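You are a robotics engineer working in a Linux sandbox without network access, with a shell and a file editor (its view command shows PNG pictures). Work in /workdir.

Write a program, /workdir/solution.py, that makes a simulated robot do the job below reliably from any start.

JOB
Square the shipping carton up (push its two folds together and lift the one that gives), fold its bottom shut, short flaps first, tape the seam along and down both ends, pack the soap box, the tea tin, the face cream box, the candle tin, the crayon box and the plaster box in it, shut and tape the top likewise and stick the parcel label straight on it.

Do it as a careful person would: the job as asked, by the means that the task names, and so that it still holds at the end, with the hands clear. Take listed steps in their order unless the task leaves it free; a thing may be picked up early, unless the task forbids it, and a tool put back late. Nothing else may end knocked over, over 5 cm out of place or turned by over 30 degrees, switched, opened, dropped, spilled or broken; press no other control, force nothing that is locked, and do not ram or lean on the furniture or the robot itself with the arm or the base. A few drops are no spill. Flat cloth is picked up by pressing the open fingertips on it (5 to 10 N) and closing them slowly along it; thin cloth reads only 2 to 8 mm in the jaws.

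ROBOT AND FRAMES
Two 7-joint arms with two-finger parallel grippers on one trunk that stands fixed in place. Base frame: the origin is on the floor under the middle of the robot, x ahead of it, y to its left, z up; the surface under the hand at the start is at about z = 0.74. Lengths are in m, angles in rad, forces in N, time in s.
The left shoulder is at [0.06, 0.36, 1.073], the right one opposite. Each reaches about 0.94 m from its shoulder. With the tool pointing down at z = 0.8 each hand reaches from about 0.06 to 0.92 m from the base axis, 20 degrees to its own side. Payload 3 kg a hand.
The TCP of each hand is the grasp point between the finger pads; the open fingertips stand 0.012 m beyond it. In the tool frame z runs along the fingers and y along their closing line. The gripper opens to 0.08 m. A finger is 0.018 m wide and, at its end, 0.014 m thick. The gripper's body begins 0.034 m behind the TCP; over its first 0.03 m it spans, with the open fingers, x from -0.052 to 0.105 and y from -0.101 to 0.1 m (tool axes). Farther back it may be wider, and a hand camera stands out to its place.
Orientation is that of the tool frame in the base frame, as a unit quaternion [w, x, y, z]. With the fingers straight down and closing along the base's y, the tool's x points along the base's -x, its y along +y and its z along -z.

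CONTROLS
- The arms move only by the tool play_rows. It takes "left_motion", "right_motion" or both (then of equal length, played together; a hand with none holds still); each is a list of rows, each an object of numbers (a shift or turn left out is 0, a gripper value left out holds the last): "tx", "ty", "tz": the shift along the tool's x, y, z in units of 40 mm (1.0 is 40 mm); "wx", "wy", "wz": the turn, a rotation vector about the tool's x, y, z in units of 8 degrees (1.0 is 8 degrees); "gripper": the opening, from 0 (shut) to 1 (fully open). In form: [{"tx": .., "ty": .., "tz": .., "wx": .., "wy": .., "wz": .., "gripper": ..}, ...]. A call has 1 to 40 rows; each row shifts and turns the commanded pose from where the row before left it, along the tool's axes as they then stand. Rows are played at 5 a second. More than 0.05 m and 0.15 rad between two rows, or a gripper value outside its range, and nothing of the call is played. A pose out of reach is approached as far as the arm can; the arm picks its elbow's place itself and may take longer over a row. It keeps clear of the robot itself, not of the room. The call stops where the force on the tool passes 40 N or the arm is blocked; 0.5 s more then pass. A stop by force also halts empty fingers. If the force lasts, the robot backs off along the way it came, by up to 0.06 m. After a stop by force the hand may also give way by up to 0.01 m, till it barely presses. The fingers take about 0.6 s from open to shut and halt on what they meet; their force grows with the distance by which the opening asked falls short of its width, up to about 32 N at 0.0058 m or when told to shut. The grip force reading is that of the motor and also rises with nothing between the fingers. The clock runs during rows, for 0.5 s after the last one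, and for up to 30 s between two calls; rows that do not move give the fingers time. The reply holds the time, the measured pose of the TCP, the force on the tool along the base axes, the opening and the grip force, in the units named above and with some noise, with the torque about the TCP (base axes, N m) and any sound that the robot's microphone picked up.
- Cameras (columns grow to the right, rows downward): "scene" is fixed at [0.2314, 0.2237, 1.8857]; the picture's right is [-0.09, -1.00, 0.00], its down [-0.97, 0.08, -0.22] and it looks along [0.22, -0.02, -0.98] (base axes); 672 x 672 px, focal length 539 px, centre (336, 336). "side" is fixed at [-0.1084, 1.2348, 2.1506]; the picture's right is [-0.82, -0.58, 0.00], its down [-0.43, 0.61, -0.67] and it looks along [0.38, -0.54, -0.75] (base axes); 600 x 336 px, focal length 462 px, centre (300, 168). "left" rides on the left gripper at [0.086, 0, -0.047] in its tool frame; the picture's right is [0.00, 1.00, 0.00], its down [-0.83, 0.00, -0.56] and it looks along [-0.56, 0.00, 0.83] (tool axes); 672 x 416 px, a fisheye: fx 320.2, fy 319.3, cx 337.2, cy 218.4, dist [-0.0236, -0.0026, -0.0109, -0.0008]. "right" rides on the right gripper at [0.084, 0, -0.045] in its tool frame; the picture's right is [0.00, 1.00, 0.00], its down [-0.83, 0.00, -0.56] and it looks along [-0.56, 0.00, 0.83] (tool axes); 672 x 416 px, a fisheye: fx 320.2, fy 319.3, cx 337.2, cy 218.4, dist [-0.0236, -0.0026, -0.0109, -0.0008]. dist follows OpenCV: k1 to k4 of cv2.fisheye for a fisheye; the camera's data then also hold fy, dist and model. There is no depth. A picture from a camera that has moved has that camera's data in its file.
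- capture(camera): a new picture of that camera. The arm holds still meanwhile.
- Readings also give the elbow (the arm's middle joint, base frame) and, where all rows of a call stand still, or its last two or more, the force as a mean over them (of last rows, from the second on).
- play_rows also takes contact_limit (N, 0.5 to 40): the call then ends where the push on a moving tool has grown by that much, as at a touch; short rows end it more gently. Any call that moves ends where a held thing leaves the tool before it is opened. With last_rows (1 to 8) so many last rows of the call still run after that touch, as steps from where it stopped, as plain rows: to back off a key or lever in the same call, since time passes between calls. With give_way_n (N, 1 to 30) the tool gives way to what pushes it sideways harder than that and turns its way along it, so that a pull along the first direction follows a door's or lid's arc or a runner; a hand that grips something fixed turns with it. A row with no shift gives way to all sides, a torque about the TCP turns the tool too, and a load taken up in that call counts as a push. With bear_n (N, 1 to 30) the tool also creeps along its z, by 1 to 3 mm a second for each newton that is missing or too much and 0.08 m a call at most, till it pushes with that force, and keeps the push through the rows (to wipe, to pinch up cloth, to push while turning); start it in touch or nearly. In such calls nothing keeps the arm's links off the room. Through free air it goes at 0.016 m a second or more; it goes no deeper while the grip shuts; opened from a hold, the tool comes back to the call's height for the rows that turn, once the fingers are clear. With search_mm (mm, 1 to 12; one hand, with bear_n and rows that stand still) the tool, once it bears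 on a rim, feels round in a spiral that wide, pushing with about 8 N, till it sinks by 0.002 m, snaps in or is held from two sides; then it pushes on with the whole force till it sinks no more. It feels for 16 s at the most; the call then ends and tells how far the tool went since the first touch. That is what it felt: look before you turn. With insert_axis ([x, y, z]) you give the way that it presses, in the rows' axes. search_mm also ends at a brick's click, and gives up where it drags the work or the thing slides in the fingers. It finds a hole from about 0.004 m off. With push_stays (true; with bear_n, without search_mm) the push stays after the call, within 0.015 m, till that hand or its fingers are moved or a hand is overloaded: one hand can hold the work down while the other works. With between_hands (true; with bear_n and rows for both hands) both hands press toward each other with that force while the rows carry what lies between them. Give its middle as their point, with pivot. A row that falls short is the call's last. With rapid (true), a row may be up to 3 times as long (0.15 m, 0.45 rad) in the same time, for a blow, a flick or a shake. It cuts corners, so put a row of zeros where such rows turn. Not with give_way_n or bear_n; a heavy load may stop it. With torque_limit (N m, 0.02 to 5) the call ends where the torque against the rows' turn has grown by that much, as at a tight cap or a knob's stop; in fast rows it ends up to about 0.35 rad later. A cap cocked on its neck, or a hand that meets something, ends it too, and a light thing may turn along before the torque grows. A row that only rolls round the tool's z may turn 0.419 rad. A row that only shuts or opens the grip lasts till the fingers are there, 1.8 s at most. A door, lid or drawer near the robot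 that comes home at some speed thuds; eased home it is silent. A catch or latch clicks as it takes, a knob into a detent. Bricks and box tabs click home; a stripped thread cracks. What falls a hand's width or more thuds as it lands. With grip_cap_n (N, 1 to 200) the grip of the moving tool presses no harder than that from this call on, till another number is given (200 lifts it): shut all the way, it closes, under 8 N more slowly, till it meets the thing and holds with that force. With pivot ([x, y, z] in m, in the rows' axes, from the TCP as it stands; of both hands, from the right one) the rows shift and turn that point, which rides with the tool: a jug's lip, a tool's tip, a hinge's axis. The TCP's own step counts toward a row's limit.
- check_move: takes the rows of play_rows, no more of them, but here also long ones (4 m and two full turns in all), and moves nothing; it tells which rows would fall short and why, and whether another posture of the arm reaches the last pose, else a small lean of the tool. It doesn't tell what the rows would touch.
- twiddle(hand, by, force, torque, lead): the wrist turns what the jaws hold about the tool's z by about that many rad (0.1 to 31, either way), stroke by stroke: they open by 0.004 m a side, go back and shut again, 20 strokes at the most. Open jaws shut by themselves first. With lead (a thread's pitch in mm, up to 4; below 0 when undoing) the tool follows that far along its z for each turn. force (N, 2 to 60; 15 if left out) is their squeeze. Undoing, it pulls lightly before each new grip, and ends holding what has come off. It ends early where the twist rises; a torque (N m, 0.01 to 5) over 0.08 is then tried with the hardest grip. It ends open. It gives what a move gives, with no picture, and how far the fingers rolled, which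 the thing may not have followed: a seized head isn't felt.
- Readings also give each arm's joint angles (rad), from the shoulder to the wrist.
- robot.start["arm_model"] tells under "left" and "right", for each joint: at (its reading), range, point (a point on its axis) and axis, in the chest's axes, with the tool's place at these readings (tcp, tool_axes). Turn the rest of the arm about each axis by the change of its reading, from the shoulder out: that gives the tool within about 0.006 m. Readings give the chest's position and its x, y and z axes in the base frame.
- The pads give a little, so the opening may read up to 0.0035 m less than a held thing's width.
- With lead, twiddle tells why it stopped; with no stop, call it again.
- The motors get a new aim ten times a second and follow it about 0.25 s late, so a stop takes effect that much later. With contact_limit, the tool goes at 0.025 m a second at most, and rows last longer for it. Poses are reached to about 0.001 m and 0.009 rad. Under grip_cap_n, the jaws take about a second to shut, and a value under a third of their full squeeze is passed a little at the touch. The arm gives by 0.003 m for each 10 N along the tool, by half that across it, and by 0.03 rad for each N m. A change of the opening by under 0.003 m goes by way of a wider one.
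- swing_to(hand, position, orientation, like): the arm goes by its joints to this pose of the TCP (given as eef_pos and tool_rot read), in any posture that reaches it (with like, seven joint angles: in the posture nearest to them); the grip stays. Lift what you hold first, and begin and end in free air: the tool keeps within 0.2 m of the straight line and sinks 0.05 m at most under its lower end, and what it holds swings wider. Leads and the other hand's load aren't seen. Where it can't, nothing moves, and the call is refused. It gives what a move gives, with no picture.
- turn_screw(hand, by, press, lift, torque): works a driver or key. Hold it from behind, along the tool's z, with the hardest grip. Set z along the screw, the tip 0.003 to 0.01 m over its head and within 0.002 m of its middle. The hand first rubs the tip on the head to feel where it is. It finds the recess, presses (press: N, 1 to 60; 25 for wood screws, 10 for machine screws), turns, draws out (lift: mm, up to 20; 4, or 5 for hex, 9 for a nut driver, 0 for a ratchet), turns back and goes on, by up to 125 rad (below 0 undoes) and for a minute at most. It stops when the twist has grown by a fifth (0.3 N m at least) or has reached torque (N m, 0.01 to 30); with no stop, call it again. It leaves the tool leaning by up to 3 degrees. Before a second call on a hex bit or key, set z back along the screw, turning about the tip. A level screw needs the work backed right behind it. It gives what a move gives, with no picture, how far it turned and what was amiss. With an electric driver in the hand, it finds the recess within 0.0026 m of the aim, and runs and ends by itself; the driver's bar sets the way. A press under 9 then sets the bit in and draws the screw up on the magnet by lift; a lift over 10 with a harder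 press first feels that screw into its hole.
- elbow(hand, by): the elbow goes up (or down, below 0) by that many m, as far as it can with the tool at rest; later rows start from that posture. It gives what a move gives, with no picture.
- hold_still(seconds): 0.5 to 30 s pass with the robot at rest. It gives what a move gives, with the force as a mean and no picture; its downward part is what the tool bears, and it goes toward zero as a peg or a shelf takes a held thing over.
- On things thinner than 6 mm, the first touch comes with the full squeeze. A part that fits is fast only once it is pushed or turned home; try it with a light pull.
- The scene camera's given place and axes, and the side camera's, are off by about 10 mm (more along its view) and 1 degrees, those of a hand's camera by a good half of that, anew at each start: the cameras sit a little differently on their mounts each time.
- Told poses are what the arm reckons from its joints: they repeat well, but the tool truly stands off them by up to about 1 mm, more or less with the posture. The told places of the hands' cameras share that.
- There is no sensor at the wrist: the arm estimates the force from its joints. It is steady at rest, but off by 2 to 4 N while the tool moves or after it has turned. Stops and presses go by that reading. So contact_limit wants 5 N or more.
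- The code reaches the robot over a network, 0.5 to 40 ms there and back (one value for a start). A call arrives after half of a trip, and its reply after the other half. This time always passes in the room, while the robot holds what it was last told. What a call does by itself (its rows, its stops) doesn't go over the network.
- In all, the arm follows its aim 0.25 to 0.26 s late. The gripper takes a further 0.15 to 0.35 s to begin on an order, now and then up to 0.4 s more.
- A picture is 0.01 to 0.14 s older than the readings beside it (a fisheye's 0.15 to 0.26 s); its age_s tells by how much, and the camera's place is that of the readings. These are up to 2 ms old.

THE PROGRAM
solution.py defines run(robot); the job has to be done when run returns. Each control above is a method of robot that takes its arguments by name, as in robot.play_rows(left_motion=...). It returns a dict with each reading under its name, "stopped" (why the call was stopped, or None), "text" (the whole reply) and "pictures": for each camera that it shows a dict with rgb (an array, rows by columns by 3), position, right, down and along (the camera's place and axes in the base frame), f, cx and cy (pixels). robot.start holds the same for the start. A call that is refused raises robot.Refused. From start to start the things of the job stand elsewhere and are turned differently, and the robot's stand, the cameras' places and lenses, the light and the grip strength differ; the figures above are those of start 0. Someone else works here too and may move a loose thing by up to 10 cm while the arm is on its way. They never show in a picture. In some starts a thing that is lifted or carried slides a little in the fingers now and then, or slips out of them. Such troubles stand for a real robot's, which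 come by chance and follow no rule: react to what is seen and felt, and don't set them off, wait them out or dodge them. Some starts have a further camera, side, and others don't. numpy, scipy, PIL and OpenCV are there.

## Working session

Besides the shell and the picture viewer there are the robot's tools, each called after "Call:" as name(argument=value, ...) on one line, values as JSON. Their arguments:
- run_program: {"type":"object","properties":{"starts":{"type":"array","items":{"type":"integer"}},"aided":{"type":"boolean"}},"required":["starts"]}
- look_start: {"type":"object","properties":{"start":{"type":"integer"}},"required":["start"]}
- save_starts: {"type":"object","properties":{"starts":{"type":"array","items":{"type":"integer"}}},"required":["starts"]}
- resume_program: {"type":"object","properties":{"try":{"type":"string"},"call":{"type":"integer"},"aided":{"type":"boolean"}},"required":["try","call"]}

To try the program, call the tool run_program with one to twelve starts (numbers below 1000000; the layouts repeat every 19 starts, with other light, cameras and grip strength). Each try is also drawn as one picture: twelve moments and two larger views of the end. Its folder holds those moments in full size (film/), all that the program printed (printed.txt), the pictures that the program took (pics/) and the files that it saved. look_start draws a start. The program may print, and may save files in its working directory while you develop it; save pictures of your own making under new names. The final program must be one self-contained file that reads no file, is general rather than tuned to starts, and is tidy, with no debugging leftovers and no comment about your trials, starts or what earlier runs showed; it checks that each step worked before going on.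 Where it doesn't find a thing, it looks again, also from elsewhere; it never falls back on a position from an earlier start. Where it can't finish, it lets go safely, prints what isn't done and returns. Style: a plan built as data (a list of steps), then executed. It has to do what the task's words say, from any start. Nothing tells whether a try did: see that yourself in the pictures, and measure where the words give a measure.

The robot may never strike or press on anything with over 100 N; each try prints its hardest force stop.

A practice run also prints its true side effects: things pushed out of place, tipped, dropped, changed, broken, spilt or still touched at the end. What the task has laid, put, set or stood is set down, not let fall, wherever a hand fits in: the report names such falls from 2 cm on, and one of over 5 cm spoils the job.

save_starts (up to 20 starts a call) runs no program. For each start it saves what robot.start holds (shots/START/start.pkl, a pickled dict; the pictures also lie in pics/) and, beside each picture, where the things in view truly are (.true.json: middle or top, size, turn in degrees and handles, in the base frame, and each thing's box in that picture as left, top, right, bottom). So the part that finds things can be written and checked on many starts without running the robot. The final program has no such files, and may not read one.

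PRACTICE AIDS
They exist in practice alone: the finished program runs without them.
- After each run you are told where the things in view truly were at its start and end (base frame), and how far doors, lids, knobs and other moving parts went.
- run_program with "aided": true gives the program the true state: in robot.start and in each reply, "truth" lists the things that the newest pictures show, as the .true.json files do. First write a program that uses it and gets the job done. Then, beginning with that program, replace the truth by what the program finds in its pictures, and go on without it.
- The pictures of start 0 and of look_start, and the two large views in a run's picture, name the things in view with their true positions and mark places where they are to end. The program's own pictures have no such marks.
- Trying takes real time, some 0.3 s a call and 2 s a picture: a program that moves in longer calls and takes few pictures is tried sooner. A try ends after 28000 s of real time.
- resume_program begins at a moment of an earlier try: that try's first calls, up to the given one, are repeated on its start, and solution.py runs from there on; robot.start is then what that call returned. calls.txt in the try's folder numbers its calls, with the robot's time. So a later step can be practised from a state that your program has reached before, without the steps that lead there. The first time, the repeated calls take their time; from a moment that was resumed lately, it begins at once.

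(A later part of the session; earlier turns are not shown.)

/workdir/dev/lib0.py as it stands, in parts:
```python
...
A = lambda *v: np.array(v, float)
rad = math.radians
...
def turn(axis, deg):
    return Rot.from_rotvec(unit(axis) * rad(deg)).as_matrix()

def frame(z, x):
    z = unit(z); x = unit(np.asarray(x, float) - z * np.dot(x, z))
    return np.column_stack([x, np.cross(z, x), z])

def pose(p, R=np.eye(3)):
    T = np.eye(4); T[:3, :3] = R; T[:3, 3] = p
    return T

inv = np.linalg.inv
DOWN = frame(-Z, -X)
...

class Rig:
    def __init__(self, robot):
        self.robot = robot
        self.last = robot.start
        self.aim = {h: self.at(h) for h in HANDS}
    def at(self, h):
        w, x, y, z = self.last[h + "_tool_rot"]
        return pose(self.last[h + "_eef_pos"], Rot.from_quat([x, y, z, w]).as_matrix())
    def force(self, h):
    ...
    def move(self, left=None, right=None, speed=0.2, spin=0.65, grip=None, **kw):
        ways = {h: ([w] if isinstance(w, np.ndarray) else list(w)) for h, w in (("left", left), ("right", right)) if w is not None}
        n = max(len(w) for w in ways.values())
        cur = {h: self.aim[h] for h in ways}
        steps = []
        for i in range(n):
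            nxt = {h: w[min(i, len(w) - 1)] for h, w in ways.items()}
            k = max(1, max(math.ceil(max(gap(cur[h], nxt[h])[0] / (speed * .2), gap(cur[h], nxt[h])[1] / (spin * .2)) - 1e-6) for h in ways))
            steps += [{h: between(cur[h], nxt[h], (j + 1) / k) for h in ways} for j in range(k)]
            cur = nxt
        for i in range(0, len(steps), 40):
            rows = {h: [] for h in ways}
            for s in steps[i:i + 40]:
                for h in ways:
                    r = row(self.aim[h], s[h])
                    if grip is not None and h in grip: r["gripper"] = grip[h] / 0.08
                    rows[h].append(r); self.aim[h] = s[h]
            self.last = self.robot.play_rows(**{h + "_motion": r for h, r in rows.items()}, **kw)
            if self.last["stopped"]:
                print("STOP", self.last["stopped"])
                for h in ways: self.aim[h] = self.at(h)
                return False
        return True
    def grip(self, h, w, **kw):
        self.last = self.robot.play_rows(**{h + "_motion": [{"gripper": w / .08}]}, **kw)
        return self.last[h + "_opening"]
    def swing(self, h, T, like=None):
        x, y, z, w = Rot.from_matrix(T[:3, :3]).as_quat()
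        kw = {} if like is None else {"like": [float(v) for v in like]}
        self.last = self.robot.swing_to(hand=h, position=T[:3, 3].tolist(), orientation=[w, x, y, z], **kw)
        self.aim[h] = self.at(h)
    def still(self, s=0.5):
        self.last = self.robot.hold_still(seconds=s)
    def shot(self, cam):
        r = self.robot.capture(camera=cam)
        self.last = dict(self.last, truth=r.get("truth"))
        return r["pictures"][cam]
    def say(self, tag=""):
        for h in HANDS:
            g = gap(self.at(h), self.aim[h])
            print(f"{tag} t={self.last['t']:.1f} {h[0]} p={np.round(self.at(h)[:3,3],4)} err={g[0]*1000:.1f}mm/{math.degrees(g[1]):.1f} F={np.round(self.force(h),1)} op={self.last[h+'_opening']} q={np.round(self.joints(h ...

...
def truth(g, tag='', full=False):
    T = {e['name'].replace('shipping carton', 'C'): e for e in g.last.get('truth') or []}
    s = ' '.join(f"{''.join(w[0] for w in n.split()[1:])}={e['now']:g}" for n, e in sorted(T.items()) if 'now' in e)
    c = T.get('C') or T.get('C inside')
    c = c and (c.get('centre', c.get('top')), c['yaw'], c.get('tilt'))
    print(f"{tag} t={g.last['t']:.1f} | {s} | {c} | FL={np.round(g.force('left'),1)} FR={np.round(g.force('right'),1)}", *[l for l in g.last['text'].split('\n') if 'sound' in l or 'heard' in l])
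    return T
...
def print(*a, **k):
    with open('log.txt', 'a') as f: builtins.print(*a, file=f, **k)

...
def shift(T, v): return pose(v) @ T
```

```bash
cd /workdir
cat >> dev/lib0.py <<'E'

def thing(g, name):
    for e in g.last.get('truth') or []:
        if e['name'] == name: return e
def side(e, sg, s, phi=0, beta=50):
    d = turn(e, phi) @ -Z
    z = -sg * e * math.cos(rad(beta)) + d * math.sin(rad(beta))
    return pose(sg * e * s, frame(z, sg * e)) @ pose([.009, 0, -.012])
def both(g, f, args, **kw):
    return g.move(left=[f(-1, *np.atleast_1d(a)) for a in args], right=[f(1, *np.atleast_1d(a)) for a in args], **kw)
GRIP = pose([.045, 0, -.016], DOWN)
def gun(p, t, lam):
    u = -Z * math.cos(rad(lam)) - t * math.sin(rad(lam)); v = -t * math.cos(rad(lam)) + Z * math.sin(rad(lam))
    return pose(p, np.column_stack([u, v, np.cross(u, v)])) @ pose([-.235, .033, 0]) @ GRIP
E
cat > dev/e9.py <<'E'
def run(robot):
    g = Rig(robot); truth(g, 'start')
    c = A(.539, .266, .923); e = turn(Z, -89) @ X; n = np.cross(Z, e)
    R = frame(-Z, -n)
    def P(sg, a, back=0, up=0):
        r = np.interp(a, [0, 60, 90, 135], [.05, .04, .032, .04])
        d = Z * math.cos(rad(a)) - sg * e * math.sin(rad(a)); o = sg * e * math.cos(rad(a)) + Z * math.sin(rad(a))
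        p = c + sg * e * (.122 + back) + d * r + o * .002
        return pose(p + sg * e * (.054 if a <= 90 else .04) + Z * (.012 + up), R)
    g.swing('right', P(1, 0, .03, .1), like=[.9, .3, 0, 1.7, 0, 1.2, .9])
    both(g, P, [(0, .015, .06), (0, .015)], grip={'left': .08, 'right': .08}); truth(g)
    both(g, P, np.linspace(0, 130, 11), speed=.1); g.still(1); truth(g, 'in')
    both(g, P, [110, 90, 70, (70, 0, .1)]); truth(g, 'out')
    pin = pose(c - n * .087 + Z * .07, frame(-Z, e))
    g.move(left=shift(pin, Z * .05), right=pose([.55, -.15, 1.1], DOWN), grip={'left': .03, 'right': .05})
    g.move(left=pin); print(g.grip('left', 0, grip_cap_n=200))
    c1 = A(.58, .12, .927)
    g.move(left=[pose(c + (c1 - c) * A(s, s, 0), turn(Z, -91 * s)) @ pose(-c) @ pin for s in np.linspace(0, 1, 14)[1:]]); truth(g, 'turned')
    g.grip('left', .05); truth(g, 'free')
    T = thing(g, 'shipping carton inside'); print(T)
    c = A(*T['top'][:2], .927)
    def Q(sg, a, back=0, up=0):
        r = np.interp(a, [0, 60, 90], [.06, .045, .04])
        d = Z * math.cos(rad(a)) + sg * Y * math.sin(rad(a)); o = -sg * Y * math.cos(rad(a)) + Z * math.sin(rad(a))
        return shift(side(-Y, sg, .087 + back, 0, 55), c + d * r + o * .002 + Z * up)
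    g.move(left=shift(g.aim['left'], Z * .05))
    both(g, Q, [(0, .03, .06), (0, .015)]); g.say()
    both(g, Q, np.linspace(0, 40, 5), speed=.1); truth(g, 'long')
    both(g, Q, [50, 60, 70], speed=.1); truth(g, 'long')
    both(g, Q, [80, 90, 95], speed=.1); truth(g, 'long'); g.still(1); g.say(); g.shot('side')
    both(g, Q, [70, 50, 35, (35, .02, .06)]); truth(g, 'long free')
    H = pose(c - X * .06 + Z * .014, DOWN)
    G = pose([.598, -.175, .769]) @ GRIP
    g.move(left=shift(H, Z * .08), right=shift(G, Z * .15), grip={'left': .06, 'right': .04})
    g.move(left=shift(H, Z * .004), right=G, speed=.08); truth(g, 'hold')
    g.move(left=shift(H, Z * -.002), speed=.03); truth(g, 'hold')
    g.move(left=shift(H, Z * -.007), speed=.03); truth(g, 'hold'); g.say()
    print(g.grip('right', 0)); print(thing(g, 'blue tape gun'))
    g.move(right=shift(G, Z * .12)); print(thing(g, 'blue tape gun')); g.shot('right')
    S = gun(c + X * (.124 + .012 + .02) - Z * .05, -X, 0)
    g.move(right=[shift(S, A(-.05, -.2, .15)), shift(S, Z * .12), S]); g.say(); print(thing(g, 'blue tape gun'), (S @ inv(GRIP))[:3, 3]); g.shot('right'); g.shot('side'); g.shot('scene'); g.shot('left')
E
cat dev/lib0.py dev/e9.py > solution.py
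```

```text
(no output)
```

Call:
resume_program(try="013_start13", call=65, aided=true)

```text
start 13: the program ran to its end; ended at 151 s after 30 calls; force stops 7, the hardest at 60 N; side effects: parcel back bottom is still touched; parcel front bottom is still touched; picture: runs/015_start13/film.png
truly, at the start (base frame, m): shipping carton middle [0.583, 0.21, 0.742], turned -90.0 degrees; soap box middle [0.805, 0.63, 0.758], turned -57.0 degrees; shipping carton inside top [0.538, 0.21, 0.828], turned -90.0 degrees; tea tin middle [0.855, 0.544, 0.765], turned -40.0 degrees; face cream box middle [0.905, 0.457, 0.765], turned -64.0 degrees; candle tin middle [0.731, 0.587, 0.761], turned -95.0 degrees; crayon box middle [0.781, 0.5, 0.754], turned -62.0 degrees; plaster box middle [0.831, 0.414, 0.757], turned -56.0 degrees; parcel label middle [0.632, -0.33, 0.815], turned -90.0 degrees; shipping carton back top flap middle [0.677, 0.04, 0.752], turned to 0.0 degrees (shut 90.0, open 0.0); shipping carton back wall middle [0.583, 0.04, 0.752], turned to 178.0 degrees (shut 90.0, open 0.0); shipping carton left bottom flap middle [0.493, 0.245, 0.749], turned to 0.0 degrees (shut 90.0, open 0.0); blue tape gun middle [0.598, -0.175, 0.769], turned 0.0 degrees; shipping carton left wall middle [0.583, 0.245, 0.749], turned to 2.0 degrees (shut 90.0, open 0.0); shipping carton back bottom flap middle [0.489, 0.04, 0.752], turned to 0.0 degrees (shut 90.0, open 0.0); shipping carton front bottom flap middle [0.489, 0.21, 0.742], turned to 0.0 degrees (shut 90.0, open 0.0)
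truly, at the end (base frame, m): shipping carton middle [0.563, 0.074, 0.901], turned -118.0 degrees; soap box middle [0.805, 0.63, 0.758], turned -57.0 degrees; shipping carton inside top [0.644, 0.041, 0.944], turned -118.0 degrees; tea tin middle [0.855, 0.544, 0.765], turned -40.0 degrees; face cream box middle [0.905, 0.457, 0.765], turned -64.0 degrees; candle tin middle [0.731, 0.587, 0.761], turned -95.0 degrees; crayon box middle [0.781, 0.5, 0.754], turned -62.0 degrees; plaster box middle [0.831, 0.414, 0.757], turned -56.0 degrees; parcel label middle [0.632, -0.33, 0.815], turned -90.0 degrees; shipping carton front bottom flap middle [0.575, 0.092, 0.992], turned to 1.8 degrees (shut 90.0, open 0.0); shipping carton back bottom flap middle [0.725, 0.009, 0.991], turned to 0.8 degrees (shut 90.0, open 0.0); shipping carton left bottom flap middle [0.684, 0.114, 0.942], turned to 68.0 degrees (shut 90.0, open 0.0); shipping carton right bottom flap middle [0.609, -0.026, 0.981], turned to 68.4 degrees (shut 90.0, open 0.0); shipping carton front top flap middle [0.553, 0.054, 0.81], turned to 1.2 degrees (shut 90.0, open 0.0); shipping carton left wall middle [0.695, 0.135, 0.872], turned to 89.3 degrees (shut 90.0, open 0.0); shipping carton right wall middle [0.582, -0.073, 0.929], turned to 89.3 degrees (shut 90.0, open 0.0)
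truly, parts that move: shipping carton back top flap turns from 90 (shut) to 0 (open) degrees: 0 at the start, 0 to 0 on the way, 0 at the end; shipping carton back wall turns from 90 (shut) to 0 (open) degrees: 178 at the start, 90 to 178 on the way, 90.1 at the end; shipping carton left bottom flap turns from 90 (shut) to 0 (open) degrees: 0 at the start, 0 to 126.1 on the way, 68 at the end; shipping carton left wall turns from 90 (shut) to 0 (open) degrees: 2 at the start, 2 to 90 on the way, 89.3 at the end; shipping carton back bottom flap turns from 90 (shut) to 0 (open) degrees: 0 at the start, 0 to 6.4 on the way, 0.8 at the end; shipping carton front bottom flap turns from 90 (shut) to 0 (open) degrees: 0 at the start, -0.9 to 6.4 on the way, 1.8 at the end; shipping carton right bottom flap turns from 90 (shut) to 0 (open) degrees: 0.1 at the start, 0.1 to 126.3 on the way, 68.4 at the end; shipping carton right wall turns from 90 (shut) to 0 (open) degrees: 88.4 at the start, 88.4 to 90.7 on the way, 89.3 at the end
```

```bash
cd /workdir && dev/last 230
```

```text
01:09:11
/workdir/runs/015_start13
start t=99.8 | bbf=0 fbf=0.1 lbf=0 lw=88.4 rbf=0.1 rtf=-0 rw=88.4 | ([0.452, 0.267, 0.876], -89.0, 90) | FL=[ 1.4 -2.7 -2. ] FR=[0.1 1.  3.7]
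 t=107.8 | bbf=0 fbf=0.1 lbf=0 lw=88.4 rbf=0.1 rtf=-0 rw=88.4 | ([0.452, 0.267, 0.876], -89.0, 90) | FL=[ 1.2 -0.4 -0.2] FR=[ 0.2  0.1 -1.1]
in t=112.1 | bw=91.1 lbf=126.1 ltf=0 lw=88.9 rbf=126.3 rtf=-0 rw=88.9 | ([0.452, 0.266, 0.876], -89.0, 90) | FL=[ 0.3 -0.2  4.8] FR=[2.1 2.1 4.2]
out t=113.9 | bbf=0 bw=91.1 fbf=-0.9 lbf=68.7 lw=88.9 rbf=69 rw=88.9 | ([0.451, 0.265, 0.876], -89.0, 90) | FL=[ 0.8 -0.2 -0.1] FR=[-0.6  0.9  0.1]
0.0031
turned t=122.5 | bbf=0 bw=90.3 fbf=0.2 lbf=68.5 lw=89.7 rbf=68.9 rw=89.7 | ([0.582, 0.206, 0.876], -180.0, 90) | FL=[-0.6 -0.7  3.7] FR=[ 0.7 -1.   0.3]
free t=124.0 | bbf=0 bw=90.3 fbf=0.2 lbf=68.5 lw=89.7 rbf=68.9 rw=89.7 | ([0.582, 0.206, 0.876], -180.0, 90) | FL=[-0.6 -0.1 -1.3] FR=[ 0.5 -1.   0.2]
{'name': 'shipping carton inside', 'top': [0.582, 0.12, 0.921], 'size': [0.228, 0.158], 'yaw': -180.0}
 t=128.4 l p=[0.5825 0.2381 0.9909] err=0.9mm/0.2 F=[ 1.  -2.3 -1.2] op=0.0504 q=[ 0.48  0.08 -0.4   2.24  0.82  0.96 -2.03]
 t=128.4 r p=[0.5818 0.0012 0.9918] err=0.6mm/0.4 F=[-0.6  0.9  4.5] op=0.0497 q=[ 0.62  0.26 -0.11  2.04  0.88  0.73 -1.69]
STOP stopped in row 5 (right hand): the force on the tool passed its limit at 54 N (the readings are from after the stop); the commanded pose is now the measured one
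long t=129.9 | bbf=6.4 bw=90.1 fbf=6.3 lbf=68.6 lw=89.9 rbf=68.8 rw=89.9 | ([0.584, 0.207, 0.876], -180.0, 90) | FL=[ 0.3  1.7 -1.1] FR=[ 0.7 -4.2  6.5]
STOP stopped in row 3 (right hand): the force on the tool passed its limit at 60 N (the readings are from after the stop); the commanded pose is now the measured one
long t=131.0 | bbf=6.4 bw=90.1 fbf=6.3 lbf=68.6 lw=89.9 rbf=68.8 rw=89.9 | ([0.587, 0.207, 0.876], -180.0, 90) | FL=[ 0.1 -1.  -0.5] FR=[ 0.6 -4.1  3.4]
STOP stopped in row 3 (right hand): the force on the tool passed its limit at 48 N (the readings are from after the stop); the commanded pose is now the measured one
long t=132.0 | bbf=6.3 bw=90.1 fbf=6.1 lbf=68.5 lw=89.9 rbf=68.8 rw=89.9 | ([0.589, 0.209, 0.876], -179.0, 90) | FL=[ 0.6  1.4 -0.6] FR=[-0.3 -1.6  4.8]
 t=133.5 l p=[0.5895 0.2194 0.9785] err=1.2mm/0.2 F=[ 0.7  1.9 -0.7] op=0.0504 q=[ 0.47  0.12 -0.36  2.22  0.85  0.92 -2.02]
 t=133.5 r p=[0.5947 0.0232 0.9788] err=1.0mm/0.4 F=[-0.5 -3.2  3.7] op=0.0507 q=[ 0.6   0.33 -0.06  1.96  0.88  0.72 -1.67]
STOP stopped in row 3 (left hand): the force on the tool passed its limit at 46 N (the readings are from after the stop); the commanded pose is now the measured one
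long free t=134.5 | bbf=6.1 bw=90.1 fbf=5.7 lbf=68.5 lw=89.9 rbf=68.8 rw=89.9 | ([0.59, 0.207, 0.876], -179.0, 90) | FL=[ 0.   0.4 -0.9] FR=[-0.4 -3.6  3.2]
STOP stopped in row 6 (left hand): the force on the tool passed its limit at 47 N (the readings are from after the stop); the commanded pose is now the measured one
hold t=139.2 | fbf=2.7 ftf=0.9 lbf=68.3 rbf=68.6 rw=89.5 | ([0.542, 0.128, 0.94], -131.0, 119) | FL=[ 0.   0.5 -0.8] FR=[ 1.1 -0.2 -1. ]
STOP stopped in row 9 (left hand): the force on the tool passed its limit at 47 N (the readings are from after the stop); the commanded pose is now the measured one
hold t=141.3 | fbf=3.4 ftf=0.9 lbf=68.3 rbf=68.6 rw=90.1 | ([0.546, 0.121, 0.939], -132.0, 119) | FL=[-2.1  1.8  4.7] FR=[ 3.2 -2.8 -2. ]
STOP stopped in row 7 (left hand): the force on the tool passed its limit at 44 N (the readings are from after the stop); the commanded pose is now the measured one
hold t=143.1 | fbf=2.2 ftf=0.9 lbf=68.3 rbf=68.6 rw=90 | ([0.55, 0.12, 0.937], -132.0, 119) | FL=[-3.   3.7  2.6] FR=[ 3.2 -2.5 -1.8]
 t=143.1 l p=[0.5257 0.1183 0.9819] err=0.0mm/0.0 F=[-3.   3.7  2.6] op=0.0582 q=[ 0.56  0.01 -0.1   2.34  0.13  0.7   0.35]
 t=143.1 r p=[ 0.6433 -0.1772  0.8396] err=3.5mm/1.6 F=[ 3.2 -2.5 -1.8] op=0.0398 q=[ 0.78  0.59 -0.5   1.96  0.44  0.71  0.04]
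0.0
{'name': 'blue tape gun', 'centre': [0.598, -0.175, 0.769], 'size': [0.307, 0.125, 0.058], 'yaw': 0.0, 'tilt': 0, 'foot_top_z': [0.74, 0.798], 'handles': [[0.504, -0.192, 0.769]]}
{'name': 'blue tape gun', 'centre': [0.598, -0.175, 0.769], 'size': [0.307, 0.125, 0.058], 'yaw': 0.0, 'tilt': 0, 'foot_top_z': [0.74, 0.798], 'handles': [[0.504, -0.192, 0.769]]}
STOP stopped in row 26 (right hand): the arm was blocked (hand on something outside); the commanded pose is now the measured one
 t=150.9 l p=[0.5257 0.1183 0.9809] err=1.0mm/0.8 F=[-0.3 -0.7 -1. ] op=0.0585 q=[ 0.56  0.01 -0.1   2.34  0.11  0.7   0.37]
 t=150.9 r p=[0.7784 0.1326 1.0812] err=0.0mm/0.0 F=[ 0.5  4.1 -4.5] op=0.0 q=[ 0.48  0.99 -0.12  0.96  1.84  1.21  1.17]
None [0.771 0.12  1.112]
```

```bash
cd /workdir && grep -n "124.0" runs/015_start13/calls.txt
python3 - <<'E'
s=open('/workdir/dev/lib0.py').read()
s=s.replace('''                for h in ways: self.aim[h] = self.at(h)
                return False''','''                for h in ways: self.aim[h] = self.at(h)
                if STRICT and not kw: self.say(); truth(self); self.shot('side'); raise Halt
                return False''')
s=s.replace('class Rig:','STRICT = True\nclass Halt(Exception): pass\ndef run(robot):\n    try: main(robot)\n    except Halt: pass\n\nclass Rig:')
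open('/workdir/dev/lib0.py','w').write(s)
E
cat > dev/e10.py <<'E'
def main(robot):
    g = Rig(robot); truth(g, 'start')
    c = A(.582, .12, .927)
    def Q(sg, a, back=0, up=0, dx=0, beta=40):
        r = np.interp(a, [0, 60, 90], [.06, .04, .04])
        d = Z * math.cos(rad(a)) + sg * Y * math.sin(rad(a)); o = -sg * Y * math.cos(rad(a)) + Z * math.sin(rad(a))
        return shift(side(-Y, sg, .087 + back, 0, beta), c + d * r + o * .002 + Z * up + X * dx) @ pose([-.018 * (a > 90 - 50), 0, 0])
    K = pose(c - Y * .01 - Z * .002, turn(X, -35) @ frame(-Z, -Y)) @ pose([.009, 0, -.012])
    g.move(left=shift(g.aim['left'], Z * .06))
    g.move(left=shift(K, Z * .11 - Y * .01), right=Q(1, 0, .04, .06, .045), grip={'left': .08, 'right': .05}); g.say()
    g.move(left=[shift(K, Z * .03 - Y * .01), K], right=Q(1, 0, .015, 0, .045), speed=.1); g.say(); truth(g, 'pinned'); g.shot('side')
    for b in ((0, 10, 20), (30, 40, 50), (60, 68)):
        g.move(right=[Q(1, a, dx=.045) for a in b], speed=.08); truth(g, 'long')
    g.say(); g.shot('side')
    g.move(left=[shift(K, Z * .03), shift(K, Z * .12)]); truth(g, 'left off')
    g.move(left=[Q(-1, 0, .04, .06, beta=50), Q(-1, 0, .015, beta=50)], right=[Q(1, 80, dx=.045), Q(1, 92, dx=.045)], grip={'left': .05}); truth(g, 'right flat')
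    for b in ((0, 10, 20), (30, 40, 50), (60, 70, 80, 92)):
        g.move(left=[Q(-1, a) for a in b], speed=.08); truth(g, 'long')
    g.still(1); g.say(); g.shot('side')
    g.move(left=shift(g.aim['left'], Z * .1), right=shift(g.aim['right'], Z * .1), speed=.08); truth(g, 'long free')
    H = pose(c - X * .06 + Z * .014, DOWN)
    G = pose([.504, -.192, .769]) @ GRIP
    g.move(left=shift(g.aim['left'], Z * .02), right=shift(G, Z * .25), grip={'left': .06, 'right': .04})
    g.move(left=shift(H, Z * .08), right=shift(G, Z * .08))
    g.move(left=shift(H, Z * .004), right=shift(G, Z * .002), speed=.08); truth(g, 'hold')
    g.move(left=shift(H, Z * -.002), right=G, speed=.03); truth(g, 'hold')
    g.move(left=shift(H, Z * -.006), speed=.03); truth(g, 'hold'); g.say()
    print(g.grip('right', 0)); print(thing(g, 'blue tape gun'))
    g.move(right=shift(G, Z * .12)); print(thing(g, 'blue tape gun')); g.shot('right')
    S = gun(c + X * (.124 + .012 + .02) - Z * .05, -X, 0)
    g.move(right=[shift(S, A(-.05, -.2, .15)), shift(S, Z * .12), S]); g.say(); print(thing(g, 'blue tape gun'), (S @ inv(GRIP))[:3, 3]); g.shot('right'); g.shot('side'); g.shot('scene'); g.shot('left')
E
cat dev/lib0.py dev/e10.py > solution.py
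```

```text
75:75 124.0 s play_rows
```

Call:
resume_program(try="015_start13", call=75, aided=true)

```text
start 13: the program ran to its end; ended at 142 s after 12 calls; force stops 1, the hardest at 48 N; side effects: parcel back bottom is still touched; parcel front bottom is still touched; picture: runs/016_start13/film.png
truly, at the start (base frame, m): shipping carton middle [0.583, 0.21, 0.742], turned -90.0 degrees; soap box middle [0.805, 0.63, 0.758], turned -57.0 degrees; shipping carton inside top [0.538, 0.21, 0.828], turned -90.0 degrees; tea tin middle [0.855, 0.544, 0.765], turned -40.0 degrees; face cream box middle [0.905, 0.457, 0.765], turned -64.0 degrees; candle tin middle [0.731, 0.587, 0.761], turned -95.0 degrees; crayon box middle [0.781, 0.5, 0.754], turned -62.0 degrees; plaster box middle [0.831, 0.414, 0.757], turned -56.0 degrees; parcel label middle [0.632, -0.33, 0.815], turned -90.0 degrees; shipping carton back top flap middle [0.677, 0.04, 0.752], turned to 0.0 degrees (shut 90.0, open 0.0); shipping carton back wall middle [0.583, 0.04, 0.752], turned to 178.0 degrees (shut 90.0, open 0.0); shipping carton left bottom flap middle [0.493, 0.245, 0.749], turned to 0.0 degrees (shut 90.0, open 0.0); blue tape gun middle [0.598, -0.175, 0.769], turned 0.0 degrees; shipping carton left wall middle [0.583, 0.245, 0.749], turned to 2.0 degrees (shut 90.0, open 0.0); shipping carton back bottom flap middle [0.489, 0.04, 0.752], turned to 0.0 degrees (shut 90.0, open 0.0); shipping carton front bottom flap middle [0.489, 0.21, 0.742], turned to 0.0 degrees (shut 90.0, open 0.0)
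truly, at the end (base frame, m): shipping carton middle [0.576, 0.258, 0.876], turned -176.0 degrees; soap box middle [0.805, 0.63, 0.758], turned -57.0 degrees; shipping carton inside top [0.583, 0.172, 0.921], turned -176.0 degrees; tea tin middle [0.855, 0.544, 0.765], turned -40.0 degrees; face cream box middle [0.905, 0.457, 0.765], turned -64.0 degrees; candle tin middle [0.731, 0.587, 0.761], turned -95.0 degrees; crayon box middle [0.781, 0.5, 0.754], turned -62.0 degrees; plaster box middle [0.831, 0.414, 0.757], turned -56.0 degrees; parcel label middle [0.632, -0.33, 0.815], turned -90.0 degrees; shipping carton front bottom flap middle [0.577, 0.255, 0.97], turned to 4.1 degrees (shut 90.0, open 0.0); shipping carton back bottom flap middle [0.587, 0.086, 0.97], turned to 1.4 degrees (shut 90.0, open 0.0); shipping carton back wall middle [0.587, 0.085, 0.877], turned to 90.9 degrees (shut 90.0, open 0.0); shipping carton left bottom flap middle [0.663, 0.178, 0.939], turned to 68.6 degrees (shut 90.0, open 0.0); shipping carton right bottom flap middle [0.5, 0.165, 0.939], turned to 68.9 degrees (shut 90.0, open 0.0); shipping carton left wall middle [0.703, 0.181, 0.877], turned to 89.1 degrees (shut 90.0, open 0.0); shipping carton back top flap middle [0.587, 0.085, 0.783], turned to 0.5 degrees (shut 90.0, open 0.0)
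truly, parts that move: shipping carton back top flap turns from 90 (shut) to 0 (open) degrees: 0 at the start, -1.4 to 0.6 on the way, 0.5 at the end; shipping carton back wall turns from 90 (shut) to 0 (open) degrees: 178 at the start, 90.3 to 178 on the way, 90.9 at the end; shipping carton left bottom flap turns from 90 (shut) to 0 (open) degrees: 0 at the start, 0 to 126.1 on the way, 68.6 at the end; shipping carton left wall turns from 90 (shut) to 0 (open) degrees: 2 at the start, 2 to 89.7 on the way, 89.1 at the end; shipping carton back bottom flap turns from 90 (shut) to 0 (open) degrees: 0 at the start, 0 to 6.6 on the way, 1.4 at the end; shipping carton front bottom flap turns from 90 (shut) to 0 (open) degrees: 0 at the start, -2.1 to 4.1 on the way, 4.1 at the end; shipping carton right bottom flap turns from 90 (shut) to 0 (open) degrees: 0.1 at the start, 0.1 to 126.3 on the way, 68.9 at the end; shipping carton right wall turns from 90 (shut) to 0 (open) degrees: 88.4 at the start, 87.7 to 89.7 on the way, 87.7 at the end
```

```bash
cd /workdir && dev/last 230
```

```text
01:11:45
/workdir/runs/016_start13
start t=124.0 | bbf=0 bw=90.3 fbf=0.2 lbf=68.5 lw=89.7 rbf=68.9 rw=89.7 | ([0.582, 0.206, 0.876], -180.0, 90) | FL=[-0.6 -0.1 -1.3] FR=[ 0.5 -1.   0.2]
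 t=128.3 l p=[0.5822 0.0995 1.0505] err=0.5mm/0.2 F=[-3.5 -0.6  1.6] op=0.0801 q=[ 0.52  0.06 -0.19  2.13  0.79  0.89  1.41]
 t=128.3 r p=[ 0.6284 -0.0241  1.0485] err=1.6mm/0.4 F=[-0.5  1.1  2.9] op=0.0497 q=[ 0.52  0.26 -0.16  1.92  1.14  0.95 -1.9 ]
 t=130.1 l p=[0.5819 0.1097 0.941 ] err=1.0mm/0.3 F=[-2.6 -3.2  4.8] op=0.0801 q=[ 0.58  0.24 -0.25  2.18  1.    0.77  1.16]
 t=130.1 r p=[0.6279 0.0008 0.9881] err=1.0mm/0.4 F=[2.2 0.6 3.8] op=0.0497 q=[ 0.53  0.38 -0.11  1.91  1.23  0.87 -1.99]
pinned t=130.1 | bbf=0 bw=90.6 fbf=-2.1 lbf=89 lw=89.4 rbf=89.3 rw=89.4 | ([0.582, 0.211, 0.876], -179.0, 90) | FL=[-2.6 -3.2  4.8] FR=[2.2 0.6 3.8]
long t=131.2 | bbf=6.6 bw=91.2 fbf=-1.4 lbf=89.3 lw=88.8 rbf=89.5 rw=88.8 | ([0.582, 0.216, 0.876], -179.0, 90) | FL=[-2.1 -2.1  2.1] FR=[ 0.6 -2.2  6.5]
long t=132.6 | bbf=4.2 bw=92.3 fbf=-1.4 lbf=90.4 lw=87.7 rbf=90.5 rw=87.7 | ([0.578, 0.246, 0.876], -176.0, 89) | FL=[-1.2  0.7  4.4] FR=[ 0.2 -1.8  1.8]
long t=133.5 | bbf=3.3 bw=92.3 fbf=-1.4 lbf=89.3 lw=87.7 rbf=89.5 rw=87.7 | ([0.575, 0.253, 0.876], -176.0, 90) | FL=[-2.9 -1.1  1.9] FR=[ 0.5 -0.6  6.1]
 t=133.5 l p=[0.582  0.1099 0.9404] err=0.6mm/0.2 F=[-2.9 -1.1  1.9] op=0.0801 q=[ 0.58  0.24 -0.24  2.18  1.    0.77  1.16]
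 t=133.5 r p=[0.6285 0.0655 0.9602] err=2.3mm/0.4 F=[ 0.5 -0.6  6.1] op=0.0497 q=[ 0.58  0.5  -0.05  1.79  1.27  0.79 -1.96]
left off t=134.8 | bbf=1.4 btf=-1.4 bw=92 fbf=-1.4 lbf=68.6 lw=88 rbf=71.9 | ([0.575, 0.255, 0.876], -176.0, 90) | FL=[-3.3 -0.8  0.4] FR=[0.4 1.2 3.5]
right flat t=140.9 | bbf=1.2 btf=-0.9 bw=90.5 fbf=3.1 lbf=68.6 lw=89.5 rbf=69 | ([0.574, 0.276, 0.876], -176.0, 90) | FL=[ 1.2 -0.5 10.2] FR=[-1.   2.4  2.7]
STOP stopped in row 4 (left hand): the force on the tool passed its limit at 48 N (the readings are from after the stop); the commanded pose is now the measured one
 t=142.4 l p=[0.5866 0.2134 1.0003] err=0.0mm/0.0 F=[ 3.4 -1.   6.8] op=0.0499 q=[ 0.39  0.12 -0.34  2.21  1.03  1.08 -2.17]
 t=142.4 r p=[0.6294 0.0681 0.9418] err=2.9mm/0.3 F=[0.2 0.3 4. ] op=0.0497 q=[ 0.57  0.53 -0.04  1.78  1.29  0.77 -1.99]
 t=142.4 | bbf=1.4 btf=0.6 bw=90.9 fbf=4.1 lbf=68.6 lw=89.1 rbf=68.9 | ([0.577, 0.258, 0.876], -176.0, 90) | FL=[ 3.4 -1.   6.8] FR=[0.2 0.3 4. ]
```

```bash
cd /workdir && python3 - <<'E'
s=open('/workdir/dev/e10.py').read()
a=s.index('    def Q('); b=s.index('    K = pose')
s=s[:a]+'''    def Q(sg, a, back=0, up=0, dx=0, beta=45):
        r = np.interp(a, [0, 10, 45, 45.01, 90], [.085, .084, .084, .075, .045])
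        d = Z * math.cos(rad(a)) + sg * Y * math.sin(rad(a)); o = -sg * Y * math.cos(rad(a)) + Z * math.sin(rad(a))
        return shift(side(-Y, sg, .087 + back, 0, beta), c + d * r + o * .002 + Z * up + X * dx) @ pose([-.009 - .009 * (a > 45), 0, 0])
'''+s[b:]
s=s.replace("grip={'left': .08, 'right': .05}","grip={'left': .08, 'right': .08}").replace(', .045), grip',', 0), grip').replace('Q(1, 0, .015, 0, .045)','Q(1, 0, .012, .012)').replace(', dx=.045','')
s=s.replace("for b in ((0, 10, 20), (30, 40, 50), (60, 68)):","for b in ((0, 5, 10), (15, 20), (30, 40)):")
s=s.replace("g.move(left=[shift(K, Z * .03), shift(K, Z * .12)])","g.move(left=[shift(K, Z * .03 + Y * .01), shift(K, Z * .12 + Y * .03)])")
s=s.replace("left=[Q(-1, 0, .04, .06, beta=50), Q(-1, 0, .015, beta=50)], right=[Q(1, 80), Q(1, 92)], grip={'left': .05})","left=[Q(-1, 0, .04, .06), Q(-1, 0, .012, .012)]); g.move(right=[Q(1, a) for a in (50, 60, 70, 80, 92)], speed=.08)")
s=s.replace("for b in ((0, 10, 20), (30, 40, 50), (60, 70, 80, 92)):","for b in ((0, 5, 10), (20, 30, 40, 50), (60, 70, 80, 92)):")
open('/workdir/dev/e10.py','w').write(s)
E
cat dev/lib0.py dev/e10.py > solution.py
```

```text
(no output)
```

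Call:
resume_program(try="015_start13", call=75, aided=true)

```text
start 13: the program ran to its end; ended at 134 s after 10 calls; force stops 1, the hardest at 45 N; side effects: parcel left bottom is still touched; picture: runs/017_start13/film.png
truly, at the start (base frame, m): shipping carton middle [0.583, 0.21, 0.742], turned -90.0 degrees; soap box middle [0.805, 0.63, 0.758], turned -57.0 degrees; shipping carton inside top [0.538, 0.21, 0.828], turned -90.0 degrees; tea tin middle [0.855, 0.544, 0.765], turned -40.0 degrees; face cream box middle [0.905, 0.457, 0.765], turned -64.0 degrees; candle tin middle [0.731, 0.587, 0.761], turned -95.0 degrees; crayon box middle [0.781, 0.5, 0.754], turned -62.0 degrees; plaster box middle [0.831, 0.414, 0.757], turned -56.0 degrees; parcel label middle [0.632, -0.33, 0.815], turned -90.0 degrees; shipping carton back top flap middle [0.677, 0.04, 0.752], turned to 0.0 degrees (shut 90.0, open 0.0); shipping carton back wall middle [0.583, 0.04, 0.752], turned to 178.0 degrees (shut 90.0, open 0.0); shipping carton left bottom flap middle [0.493, 0.245, 0.749], turned to 0.0 degrees (shut 90.0, open 0.0); blue tape gun middle [0.598, -0.175, 0.769], turned 0.0 degrees; shipping carton left wall middle [0.583, 0.245, 0.749], turned to 2.0 degrees (shut 90.0, open 0.0); shipping carton back bottom flap middle [0.489, 0.04, 0.752], turned to 0.0 degrees (shut 90.0, open 0.0); shipping carton front bottom flap middle [0.489, 0.21, 0.742], turned to 0.0 degrees (shut 90.0, open 0.0)
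truly, at the end (base frame, m): shipping carton middle [0.583, 0.246, 0.876], turned 179.0 degrees; soap box middle [0.805, 0.63, 0.758], turned -57.0 degrees; shipping carton inside top [0.582, 0.159, 0.921], turned 179.0 degrees; tea tin middle [0.855, 0.544, 0.765], turned -40.0 degrees; face cream box middle [0.905, 0.457, 0.765], turned -64.0 degrees; candle tin middle [0.731, 0.587, 0.761], turned -95.0 degrees; crayon box middle [0.781, 0.5, 0.754], turned -62.0 degrees; plaster box middle [0.831, 0.414, 0.757], turned -56.0 degrees; parcel label middle [0.632, -0.33, 0.815], turned -90.0 degrees; shipping carton back bottom flap middle [0.581, 0.081, 0.969], turned to 11.5 degrees (shut 90.0, open 0.0); shipping carton right bottom flap middle [0.502, 0.16, 0.933], turned to 77.6 degrees (shut 90.0, open 0.0); shipping carton left bottom flap middle [0.661, 0.158, 0.932], turned to 78.3 degrees (shut 90.0, open 0.0); shipping carton back wall middle [0.581, 0.072, 0.876], turned to 90.0 degrees (shut 90.0, open 0.0); shipping carton front bottom flap middle [0.583, 0.247, 0.97], turned to -1.4 degrees (shut 90.0, open 0.0); shipping carton right wall middle [0.46, 0.16, 0.876], turned to 90.0 degrees (shut 90.0, open 0.0); shipping carton left wall middle [0.704, 0.157, 0.876], turned to 90.0 degrees (shut 90.0, open 0.0)
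truly, parts that move: shipping carton back top flap turns from 90 (shut) to 0 (open) degrees: 0 at the start, 0 to 0 on the way, 0 at the end; shipping carton back wall turns from 90 (shut) to 0 (open) degrees: 178 at the start, 89.8 to 178 on the way, 90 at the end; shipping carton left bottom flap turns from 90 (shut) to 0 (open) degrees: 0 at the start, 0 to 90 on the way, 78.3 at the end; shipping carton left wall turns from 90 (shut) to 0 (open) degrees: 2 at the start, 2 to 90.2 on the way, 90 at the end; shipping carton back bottom flap turns from 90 (shut) to 0 (open) degrees: 0 at the start, 0 to 31.3 on the way, 11.5 at the end; shipping carton front bottom flap turns from 90 (shut) to 0 (open) degrees: 0 at the start, -1.9 to 0.2 on the way, -1.4 at the end; shipping carton right bottom flap turns from 90 (shut) to 0 (open) degrees: 68.9 at the start, 68.9 to 90.1 on the way, 77.6 at the end; shipping carton right wall turns from 90 (shut) to 0 (open) degrees: 89.7 at the start, 89.5 to 90.2 on the way, 90 at the end
```

```bash
cd /workdir && dev/last 230
```

```text
01:13:29
/workdir/runs/017_start13
start t=124.0 | bbf=0 bw=90.3 fbf=0.2 lbf=68.5 lw=89.7 rbf=68.9 rw=89.7 | ([0.582, 0.206, 0.876], -180.0, 90) | FL=[-0.6 -0.1 -1.3] FR=[ 0.5 -1.   0.2]
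 t=128.2 l p=[0.5814 0.0996 1.0506] err=0.9mm/0.4 F=[-2.6 -2.2  1.5] op=0.0801 q=[ 0.52  0.06 -0.19  2.14  0.79  0.9   1.41]
 t=128.2 r p=[ 0.5829 -0.0171  1.0806] err=1.0mm/0.4 F=[-0.3  0.7  2.8] op=0.0798 q=[ 0.59  0.11 -0.16  2.04  1.    0.89 -1.76]
 t=130.0 l p=[0.5825 0.1096 0.9412] err=1.3mm/0.2 F=[-3.  -1.6  4.9] op=0.0801 q=[ 0.58  0.24 -0.25  2.18  1.    0.78  1.16]
 t=130.0 r p=[0.5829 0.0103 1.0324] err=0.9mm/0.2 F=[ 1.4 -0.1  4.3] op=0.0798 q=[ 0.61  0.21 -0.12  2.03  1.09  0.81 -1.83]
pinned t=130.0 | bbf=0 bw=90.5 fbf=-1.9 lbf=88.9 lw=89.5 rbf=89 rw=89.5 | ([0.582, 0.212, 0.876], -179.0, 90) | FL=[-3.  -1.6  4.9] FR=[ 1.4 -0.1  4.3]
long t=131.3 | bbf=6.1 bw=90.3 fbf=-1.5 lbf=89.2 lw=89.7 rbf=89.3 rw=89.7 | ([0.583, 0.213, 0.876], -180.0, 90) | FL=[-1.9 -2.3  1.6] FR=[ 0.4 -1.9  5.2]
long t=132.3 | bbf=13.5 bw=90 fbf=-1.5 lbf=89 lw=90 rbf=89.2 rw=90 | ([0.583, 0.216, 0.876], -180.0, 90) | FL=[-1.5 -1.1  2.6] FR=[-1.1 -2.3  9.8]
long t=133.2 | bbf=31.3 bw=89.8 fbf=-1.5 lbf=90 lw=90.2 rbf=90.1 rw=90.2 | ([0.583, 0.217, 0.876], -180.0, 90) | FL=[-3.   1.5 -0.6] FR=[-0.8 -4.5 14. ]
 t=133.2 l p=[0.5824 0.111  0.9396] err=1.6mm/0.2 F=[-3.   1.5 -0.6] op=0.0801 q=[ 0.58  0.24 -0.25  2.18  1.    0.78  1.15]
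 t=133.2 r p=[0.5842 0.0748 1.0067] err=6.4mm/0.5 F=[-0.8 -4.5 14. ] op=0.0798 q=[ 0.71  0.34 -0.12  1.92  1.16  0.74 -1.81]
STOP stopped in row 3 (right hand): the force on the tool passed its limit at 45 N (the readings are from after the stop) (hand on the other arm); the commanded pose is now the measured one
 t=134.2 l p=[0.5785 0.1224 0.9578] err=0.0mm/0.0 F=[-3.7 -0.9  2.3] op=0.0798 q=[ 0.59  0.19 -0.26  2.2   0.88  0.79  1.26]
 t=134.2 r p=[0.5831 0.0802 1.0224] err=21.6mm/0.5 F=[0.7 0.  4.3] op=0.0798 q=[ 0.72  0.32 -0.12  1.91  1.13  0.74 -1.77]
 t=134.2 | bbf=11.5 bw=90 fbf=-1.4 lbf=78.2 lw=90 rbf=77.6 rw=90 | ([0.583, 0.246, 0.876], 179.0, 90) | FL=[-3.7 -0.9  2.3] FR=[0.7 0.  4.3]
```

```bash
cd /workdir && python3 - <<'E'
s=open('/workdir/dev/e10.py').read()
a=s.index('    def Q('); b=s.index('    K = pose')
s=s[:a]+'''    def Q(sg, a, back=0, up=0):
        dx = -.058 if sg > 0 else .01
        r = np.interp(a, [0, 10, 45, 45.01, 90], [.085, .084, .084, .071, .045])
        d = Z * math.cos(rad(a)) + sg * Y * math.sin(rad(a)); o = -sg * Y * math.cos(rad(a)) + Z * math.sin(rad(a))
        return pose(c - sg * Y * (.087 + back) + d * r + o * .002 + Z * up + X * dx, turn(X, 45 * sg) @ DOWN) @ pose([0, sg * .013 * (a > 45), -.012])
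'''+s[b:]
s=s.replace("grip={'left': .08, 'right': .08}","grip={'left': .08, 'right': 0}").replace("Q(-1, 0, .012, .012)]);","Q(-1, 0, .012, .012)], grip={'left': 0});").replace("(15, 20), (30, 40))","(15, 20), (30, 40, 45))")
open('/workdir/dev/e10.py','w').write(s)
E
cat dev/lib0.py dev/e10.py > solution.py
```

```text
(no output)
```

Call:
resume_program(try="015_start13", call=75, aided=true)

```text
start 13: the program crashed; ended at 125 s after 1 calls; force stops 0; side effects: none; picture: runs/018_start13/film.png
truly, at the start (base frame, m): shipping carton middle [0.583, 0.21, 0.742], turned -90.0 degrees; soap box middle [0.805, 0.63, 0.758], turned -57.0 degrees; shipping carton inside top [0.538, 0.21, 0.828], turned -90.0 degrees; tea tin middle [0.855, 0.544, 0.765], turned -40.0 degrees; face cream box middle [0.905, 0.457, 0.765], turned -64.0 degrees; candle tin middle [0.731, 0.587, 0.761], turned -95.0 degrees; crayon box middle [0.781, 0.5, 0.754], turned -62.0 degrees; plaster box middle [0.831, 0.414, 0.757], turned -56.0 degrees; parcel label middle [0.632, -0.33, 0.815], turned -90.0 degrees; shipping carton back top flap middle [0.677, 0.04, 0.752], turned to 0.0 degrees (shut 90.0, open 0.0); shipping carton back wall middle [0.583, 0.04, 0.752], turned to 178.0 degrees (shut 90.0, open 0.0); shipping carton left bottom flap middle [0.493, 0.245, 0.749], turned to 0.0 degrees (shut 90.0, open 0.0); blue tape gun middle [0.598, -0.175, 0.769], turned 0.0 degrees; shipping carton left wall middle [0.583, 0.245, 0.749], turned to 2.0 degrees (shut 90.0, open 0.0); shipping carton back bottom flap middle [0.489, 0.04, 0.752], turned to 0.0 degrees (shut 90.0, open 0.0); shipping carton front bottom flap middle [0.489, 0.21, 0.742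], turned to 0.0 degrees (shut 90.0, open 0.0)
truly, at the end (base frame, m): shipping carton middle [0.582, 0.206, 0.876], turned -180.0 degrees; soap box middle [0.805, 0.63, 0.758], turned -57.0 degrees; shipping carton inside top [0.582, 0.12, 0.921], turned -180.0 degrees; tea tin middle [0.855, 0.544, 0.765], turned -40.0 degrees; face cream box middle [0.905, 0.457, 0.765], turned -64.0 degrees; candle tin middle [0.731, 0.587, 0.761], turned -95.0 degrees; crayon box middle [0.781, 0.5, 0.754], turned -62.0 degrees; plaster box middle [0.831, 0.414, 0.757], turned -56.0 degrees; parcel label middle [0.632, -0.33, 0.815], turned -90.0 degrees; shipping carton front bottom flap middle [0.582, 0.206, 0.97], turned to 0.2 degrees (shut 90.0, open 0.0); shipping carton right bottom flap middle [0.501, 0.119, 0.939], turned to 68.9 degrees (shut 90.0, open 0.0); shipping carton left bottom flap middle [0.664, 0.12, 0.939], turned to 68.5 degrees (shut 90.0, open 0.0); shipping carton back bottom flap middle [0.583, 0.033, 0.97], turned to 0.0 degrees (shut 90.0, open 0.0); shipping carton right wall middle [0.46, 0.118, 0.876], turned to 89.7 degrees (shut 90.0, open 0.0); shipping carton left wall middle [0.704, 0.12, 0.876], turned to 89.7 degrees (shut 90.0, open 0.0); shipping carton back wall middle [0.583, 0.033, 0.876], turned to 90.3 degrees (shut 90.0, open 0.0)
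truly, parts that move: shipping carton back top flap turns from 90 (shut) to 0 (open) degrees: 0 at the start, 0 to 0 on the way, 0 at the end; shipping carton back wall turns from 90 (shut) to 0 (open) degrees: 178 at the start, 90.3 to 178 on the way, 90.3 at the end; shipping carton left bottom flap turns from 90 (shut) to 0 (open) degrees: 0 at the start, 0 to 68.5 on the way, 68.5 at the end; shipping carton left wall turns from 90 (shut) to 0 (open) degrees: 2 at the start, 2 to 89.7 on the way, 89.7 at the end; shipping carton back bottom flap turns from 90 (shut) to 0 (open) degrees: 0 at the start, 0 to 0 on the way, 0 at the end; shipping carton front bottom flap turns from 90 (shut) to 0 (open) degrees: 0 at the start, 0 to 0.2 on the way, 0.2 at the end; shipping carton right bottom flap turns from 90 (shut) to 0 (open) degrees: 68.9 at the start, 68.9 to 68.9 on the way, 68.9 at the end; shipping carton right wall turns from 90 (shut) to 0 (open) degrees: 89.7 at the start, 89.7 to 89.7 on the way, 89.7 at the end
Traceback (most recent call last):
  File "solution.py", line 46, in run
    try: main(robot)
         ~~~~^^^^^^^
  File "solution.py", line 161, in main
    g.move(left=shift(K, Z * .11 - Y * .01), right=Q(1, 0, .04, .06, 0), grip={'left': .08, 'right': 0}); g.say()
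                                                   ~^^^^^^^^^^^^^^^^^^^
TypeError: main.<locals>.Q() takes from 2 to 4 positional arguments but 5 were given
```

```bash
cd /workdir && dev/last 230
```

```text
01:14:29
/workdir/runs/018_start13
start t=124.0 | bbf=0 bw=90.3 fbf=0.2 lbf=68.5 lw=89.7 rbf=68.9 rw=89.7 | ([0.582, 0.206, 0.876], -180.0, 90) | FL=[-0.6 -0.1 -1.3] FR=[ 0.5 -1.   0.2]
```

```bash
cd /workdir && sed -i 's/Q(1, 0, .04, .06, 0)/Q(1, 0, .04, .06)/' dev/e10.py && cat dev/lib0.py dev/e10.py > solution.py
```

```text
(no output)
```

Call:
resume_program(try="015_start13", call=75, aided=true)

```text
start 13: the program ran to its end; ended at 162 s after 30 calls; force stops 0; side effects: parcel back bottom is still touched; parcel front bottom is still touched; tape gun is still touched; picture: runs/019_start13/film.png
truly, at the start (base frame, m): shipping carton middle [0.583, 0.21, 0.742], turned -90.0 degrees; soap box middle [0.805, 0.63, 0.758], turned -57.0 degrees; shipping carton inside top [0.538, 0.21, 0.828], turned -90.0 degrees; tea tin middle [0.855, 0.544, 0.765], turned -40.0 degrees; face cream box middle [0.905, 0.457, 0.765], turned -64.0 degrees; candle tin middle [0.731, 0.587, 0.761], turned -95.0 degrees; crayon box middle [0.781, 0.5, 0.754], turned -62.0 degrees; plaster box middle [0.831, 0.414, 0.757], turned -56.0 degrees; parcel label middle [0.632, -0.33, 0.815], turned -90.0 degrees; shipping carton back top flap middle [0.677, 0.04, 0.752], turned to 0.0 degrees (shut 90.0, open 0.0); shipping carton back wall middle [0.583, 0.04, 0.752], turned to 178.0 degrees (shut 90.0, open 0.0); shipping carton left bottom flap middle [0.493, 0.245, 0.749], turned to 0.0 degrees (shut 90.0, open 0.0); blue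 tape gun middle [0.598, -0.175, 0.769], turned 0.0 degrees; shipping carton left wall middle [0.583, 0.245, 0.749], turned to 2.0 degrees (shut 90.0, open 0.0); shipping carton back bottom flap middle [0.489, 0.04, 0.752], turned to 0.0 degrees (shut 90.0, open 0.0); shipping carton front bottom flap middle [0.489, 0.21, 0.742], turned to 0.0 degrees (shut 90.0, open 0.0)
truly, at the end (base frame, m): shipping carton middle [0.59, 0.192, 0.876], turned 173.0 degrees; soap box middle [0.805, 0.63, 0.758], turned -57.0 degrees; shipping carton inside top [0.579, 0.106, 0.921], turned 173.0 degrees; tea tin middle [0.855, 0.544, 0.765], turned -40.0 degrees; face cream box middle [0.905, 0.457, 0.765], turned -64.0 degrees; candle tin middle [0.731, 0.587, 0.761], turned -95.0 degrees; crayon box middle [0.781, 0.5, 0.754], turned -62.0 degrees; plaster box middle [0.831, 0.414, 0.757], turned -56.0 degrees; parcel label middle [0.632, -0.33, 0.815], turned -90.0 degrees; shipping carton right bottom flap middle [0.504, 0.117, 0.923], turned to 90.0 degrees (shut 90.0, open 0.0); shipping carton front bottom flap middle [0.584, 0.15, 0.927], turned to 90.3 degrees (shut 90.0, open 0.0); blue tape gun middle [0.79, 0.121, 1.02], turned 90.0 degrees; shipping carton back bottom flap middle [0.579, 0.062, 0.927], turned to 90.3 degrees (shut 90.0, open 0.0); shipping carton right wall middle [0.461, 0.121, 0.876], turned to 91.9 degrees (shut 90.0, open 0.0); shipping carton back wall middle [0.574, 0.019, 0.876], turned to 88.1 degrees (shut 90.0, open 0.0); shipping carton left bottom flap middle [0.66, 0.095, 0.923], turned to 90.0 degrees (shut 90.0, open 0.0)
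truly, parts that move: shipping carton back top flap turns from 90 (shut) to 0 (open) degrees: 0 at the start, 0 to 0 on the way, 0 at the end; shipping carton back wall turns from 90 (shut) to 0 (open) degrees: 178 at the start, 87.9 to 178 on the way, 88.1 at the end; shipping carton left bottom flap turns from 90 (shut) to 0 (open) degrees: 0 at the start, 0 to 90 on the way, 90 at the end; shipping carton left wall turns from 90 (shut) to 0 (open) degrees: 2 at the start, 2 to 92.1 on the way, 92 at the end; shipping carton back bottom flap turns from 90 (shut) to 0 (open) degrees: 0 at the start, 0 to 90.3 on the way, 90.3 at the end; shipping carton front bottom flap turns from 90 (shut) to 0 (open) degrees: 0 at the start, -1.8 to 90.3 on the way, 90.3 at the end; shipping carton right bottom flap turns from 90 (shut) to 0 (open) degrees: 68.9 at the start, 68.9 to 90 on the way, 90 at the end; shipping carton right wall turns from 90 (shut) to 0 (open) degrees: 89.7 at the start, 89.5 to 92.1 on the way, 91.9 at the end
```

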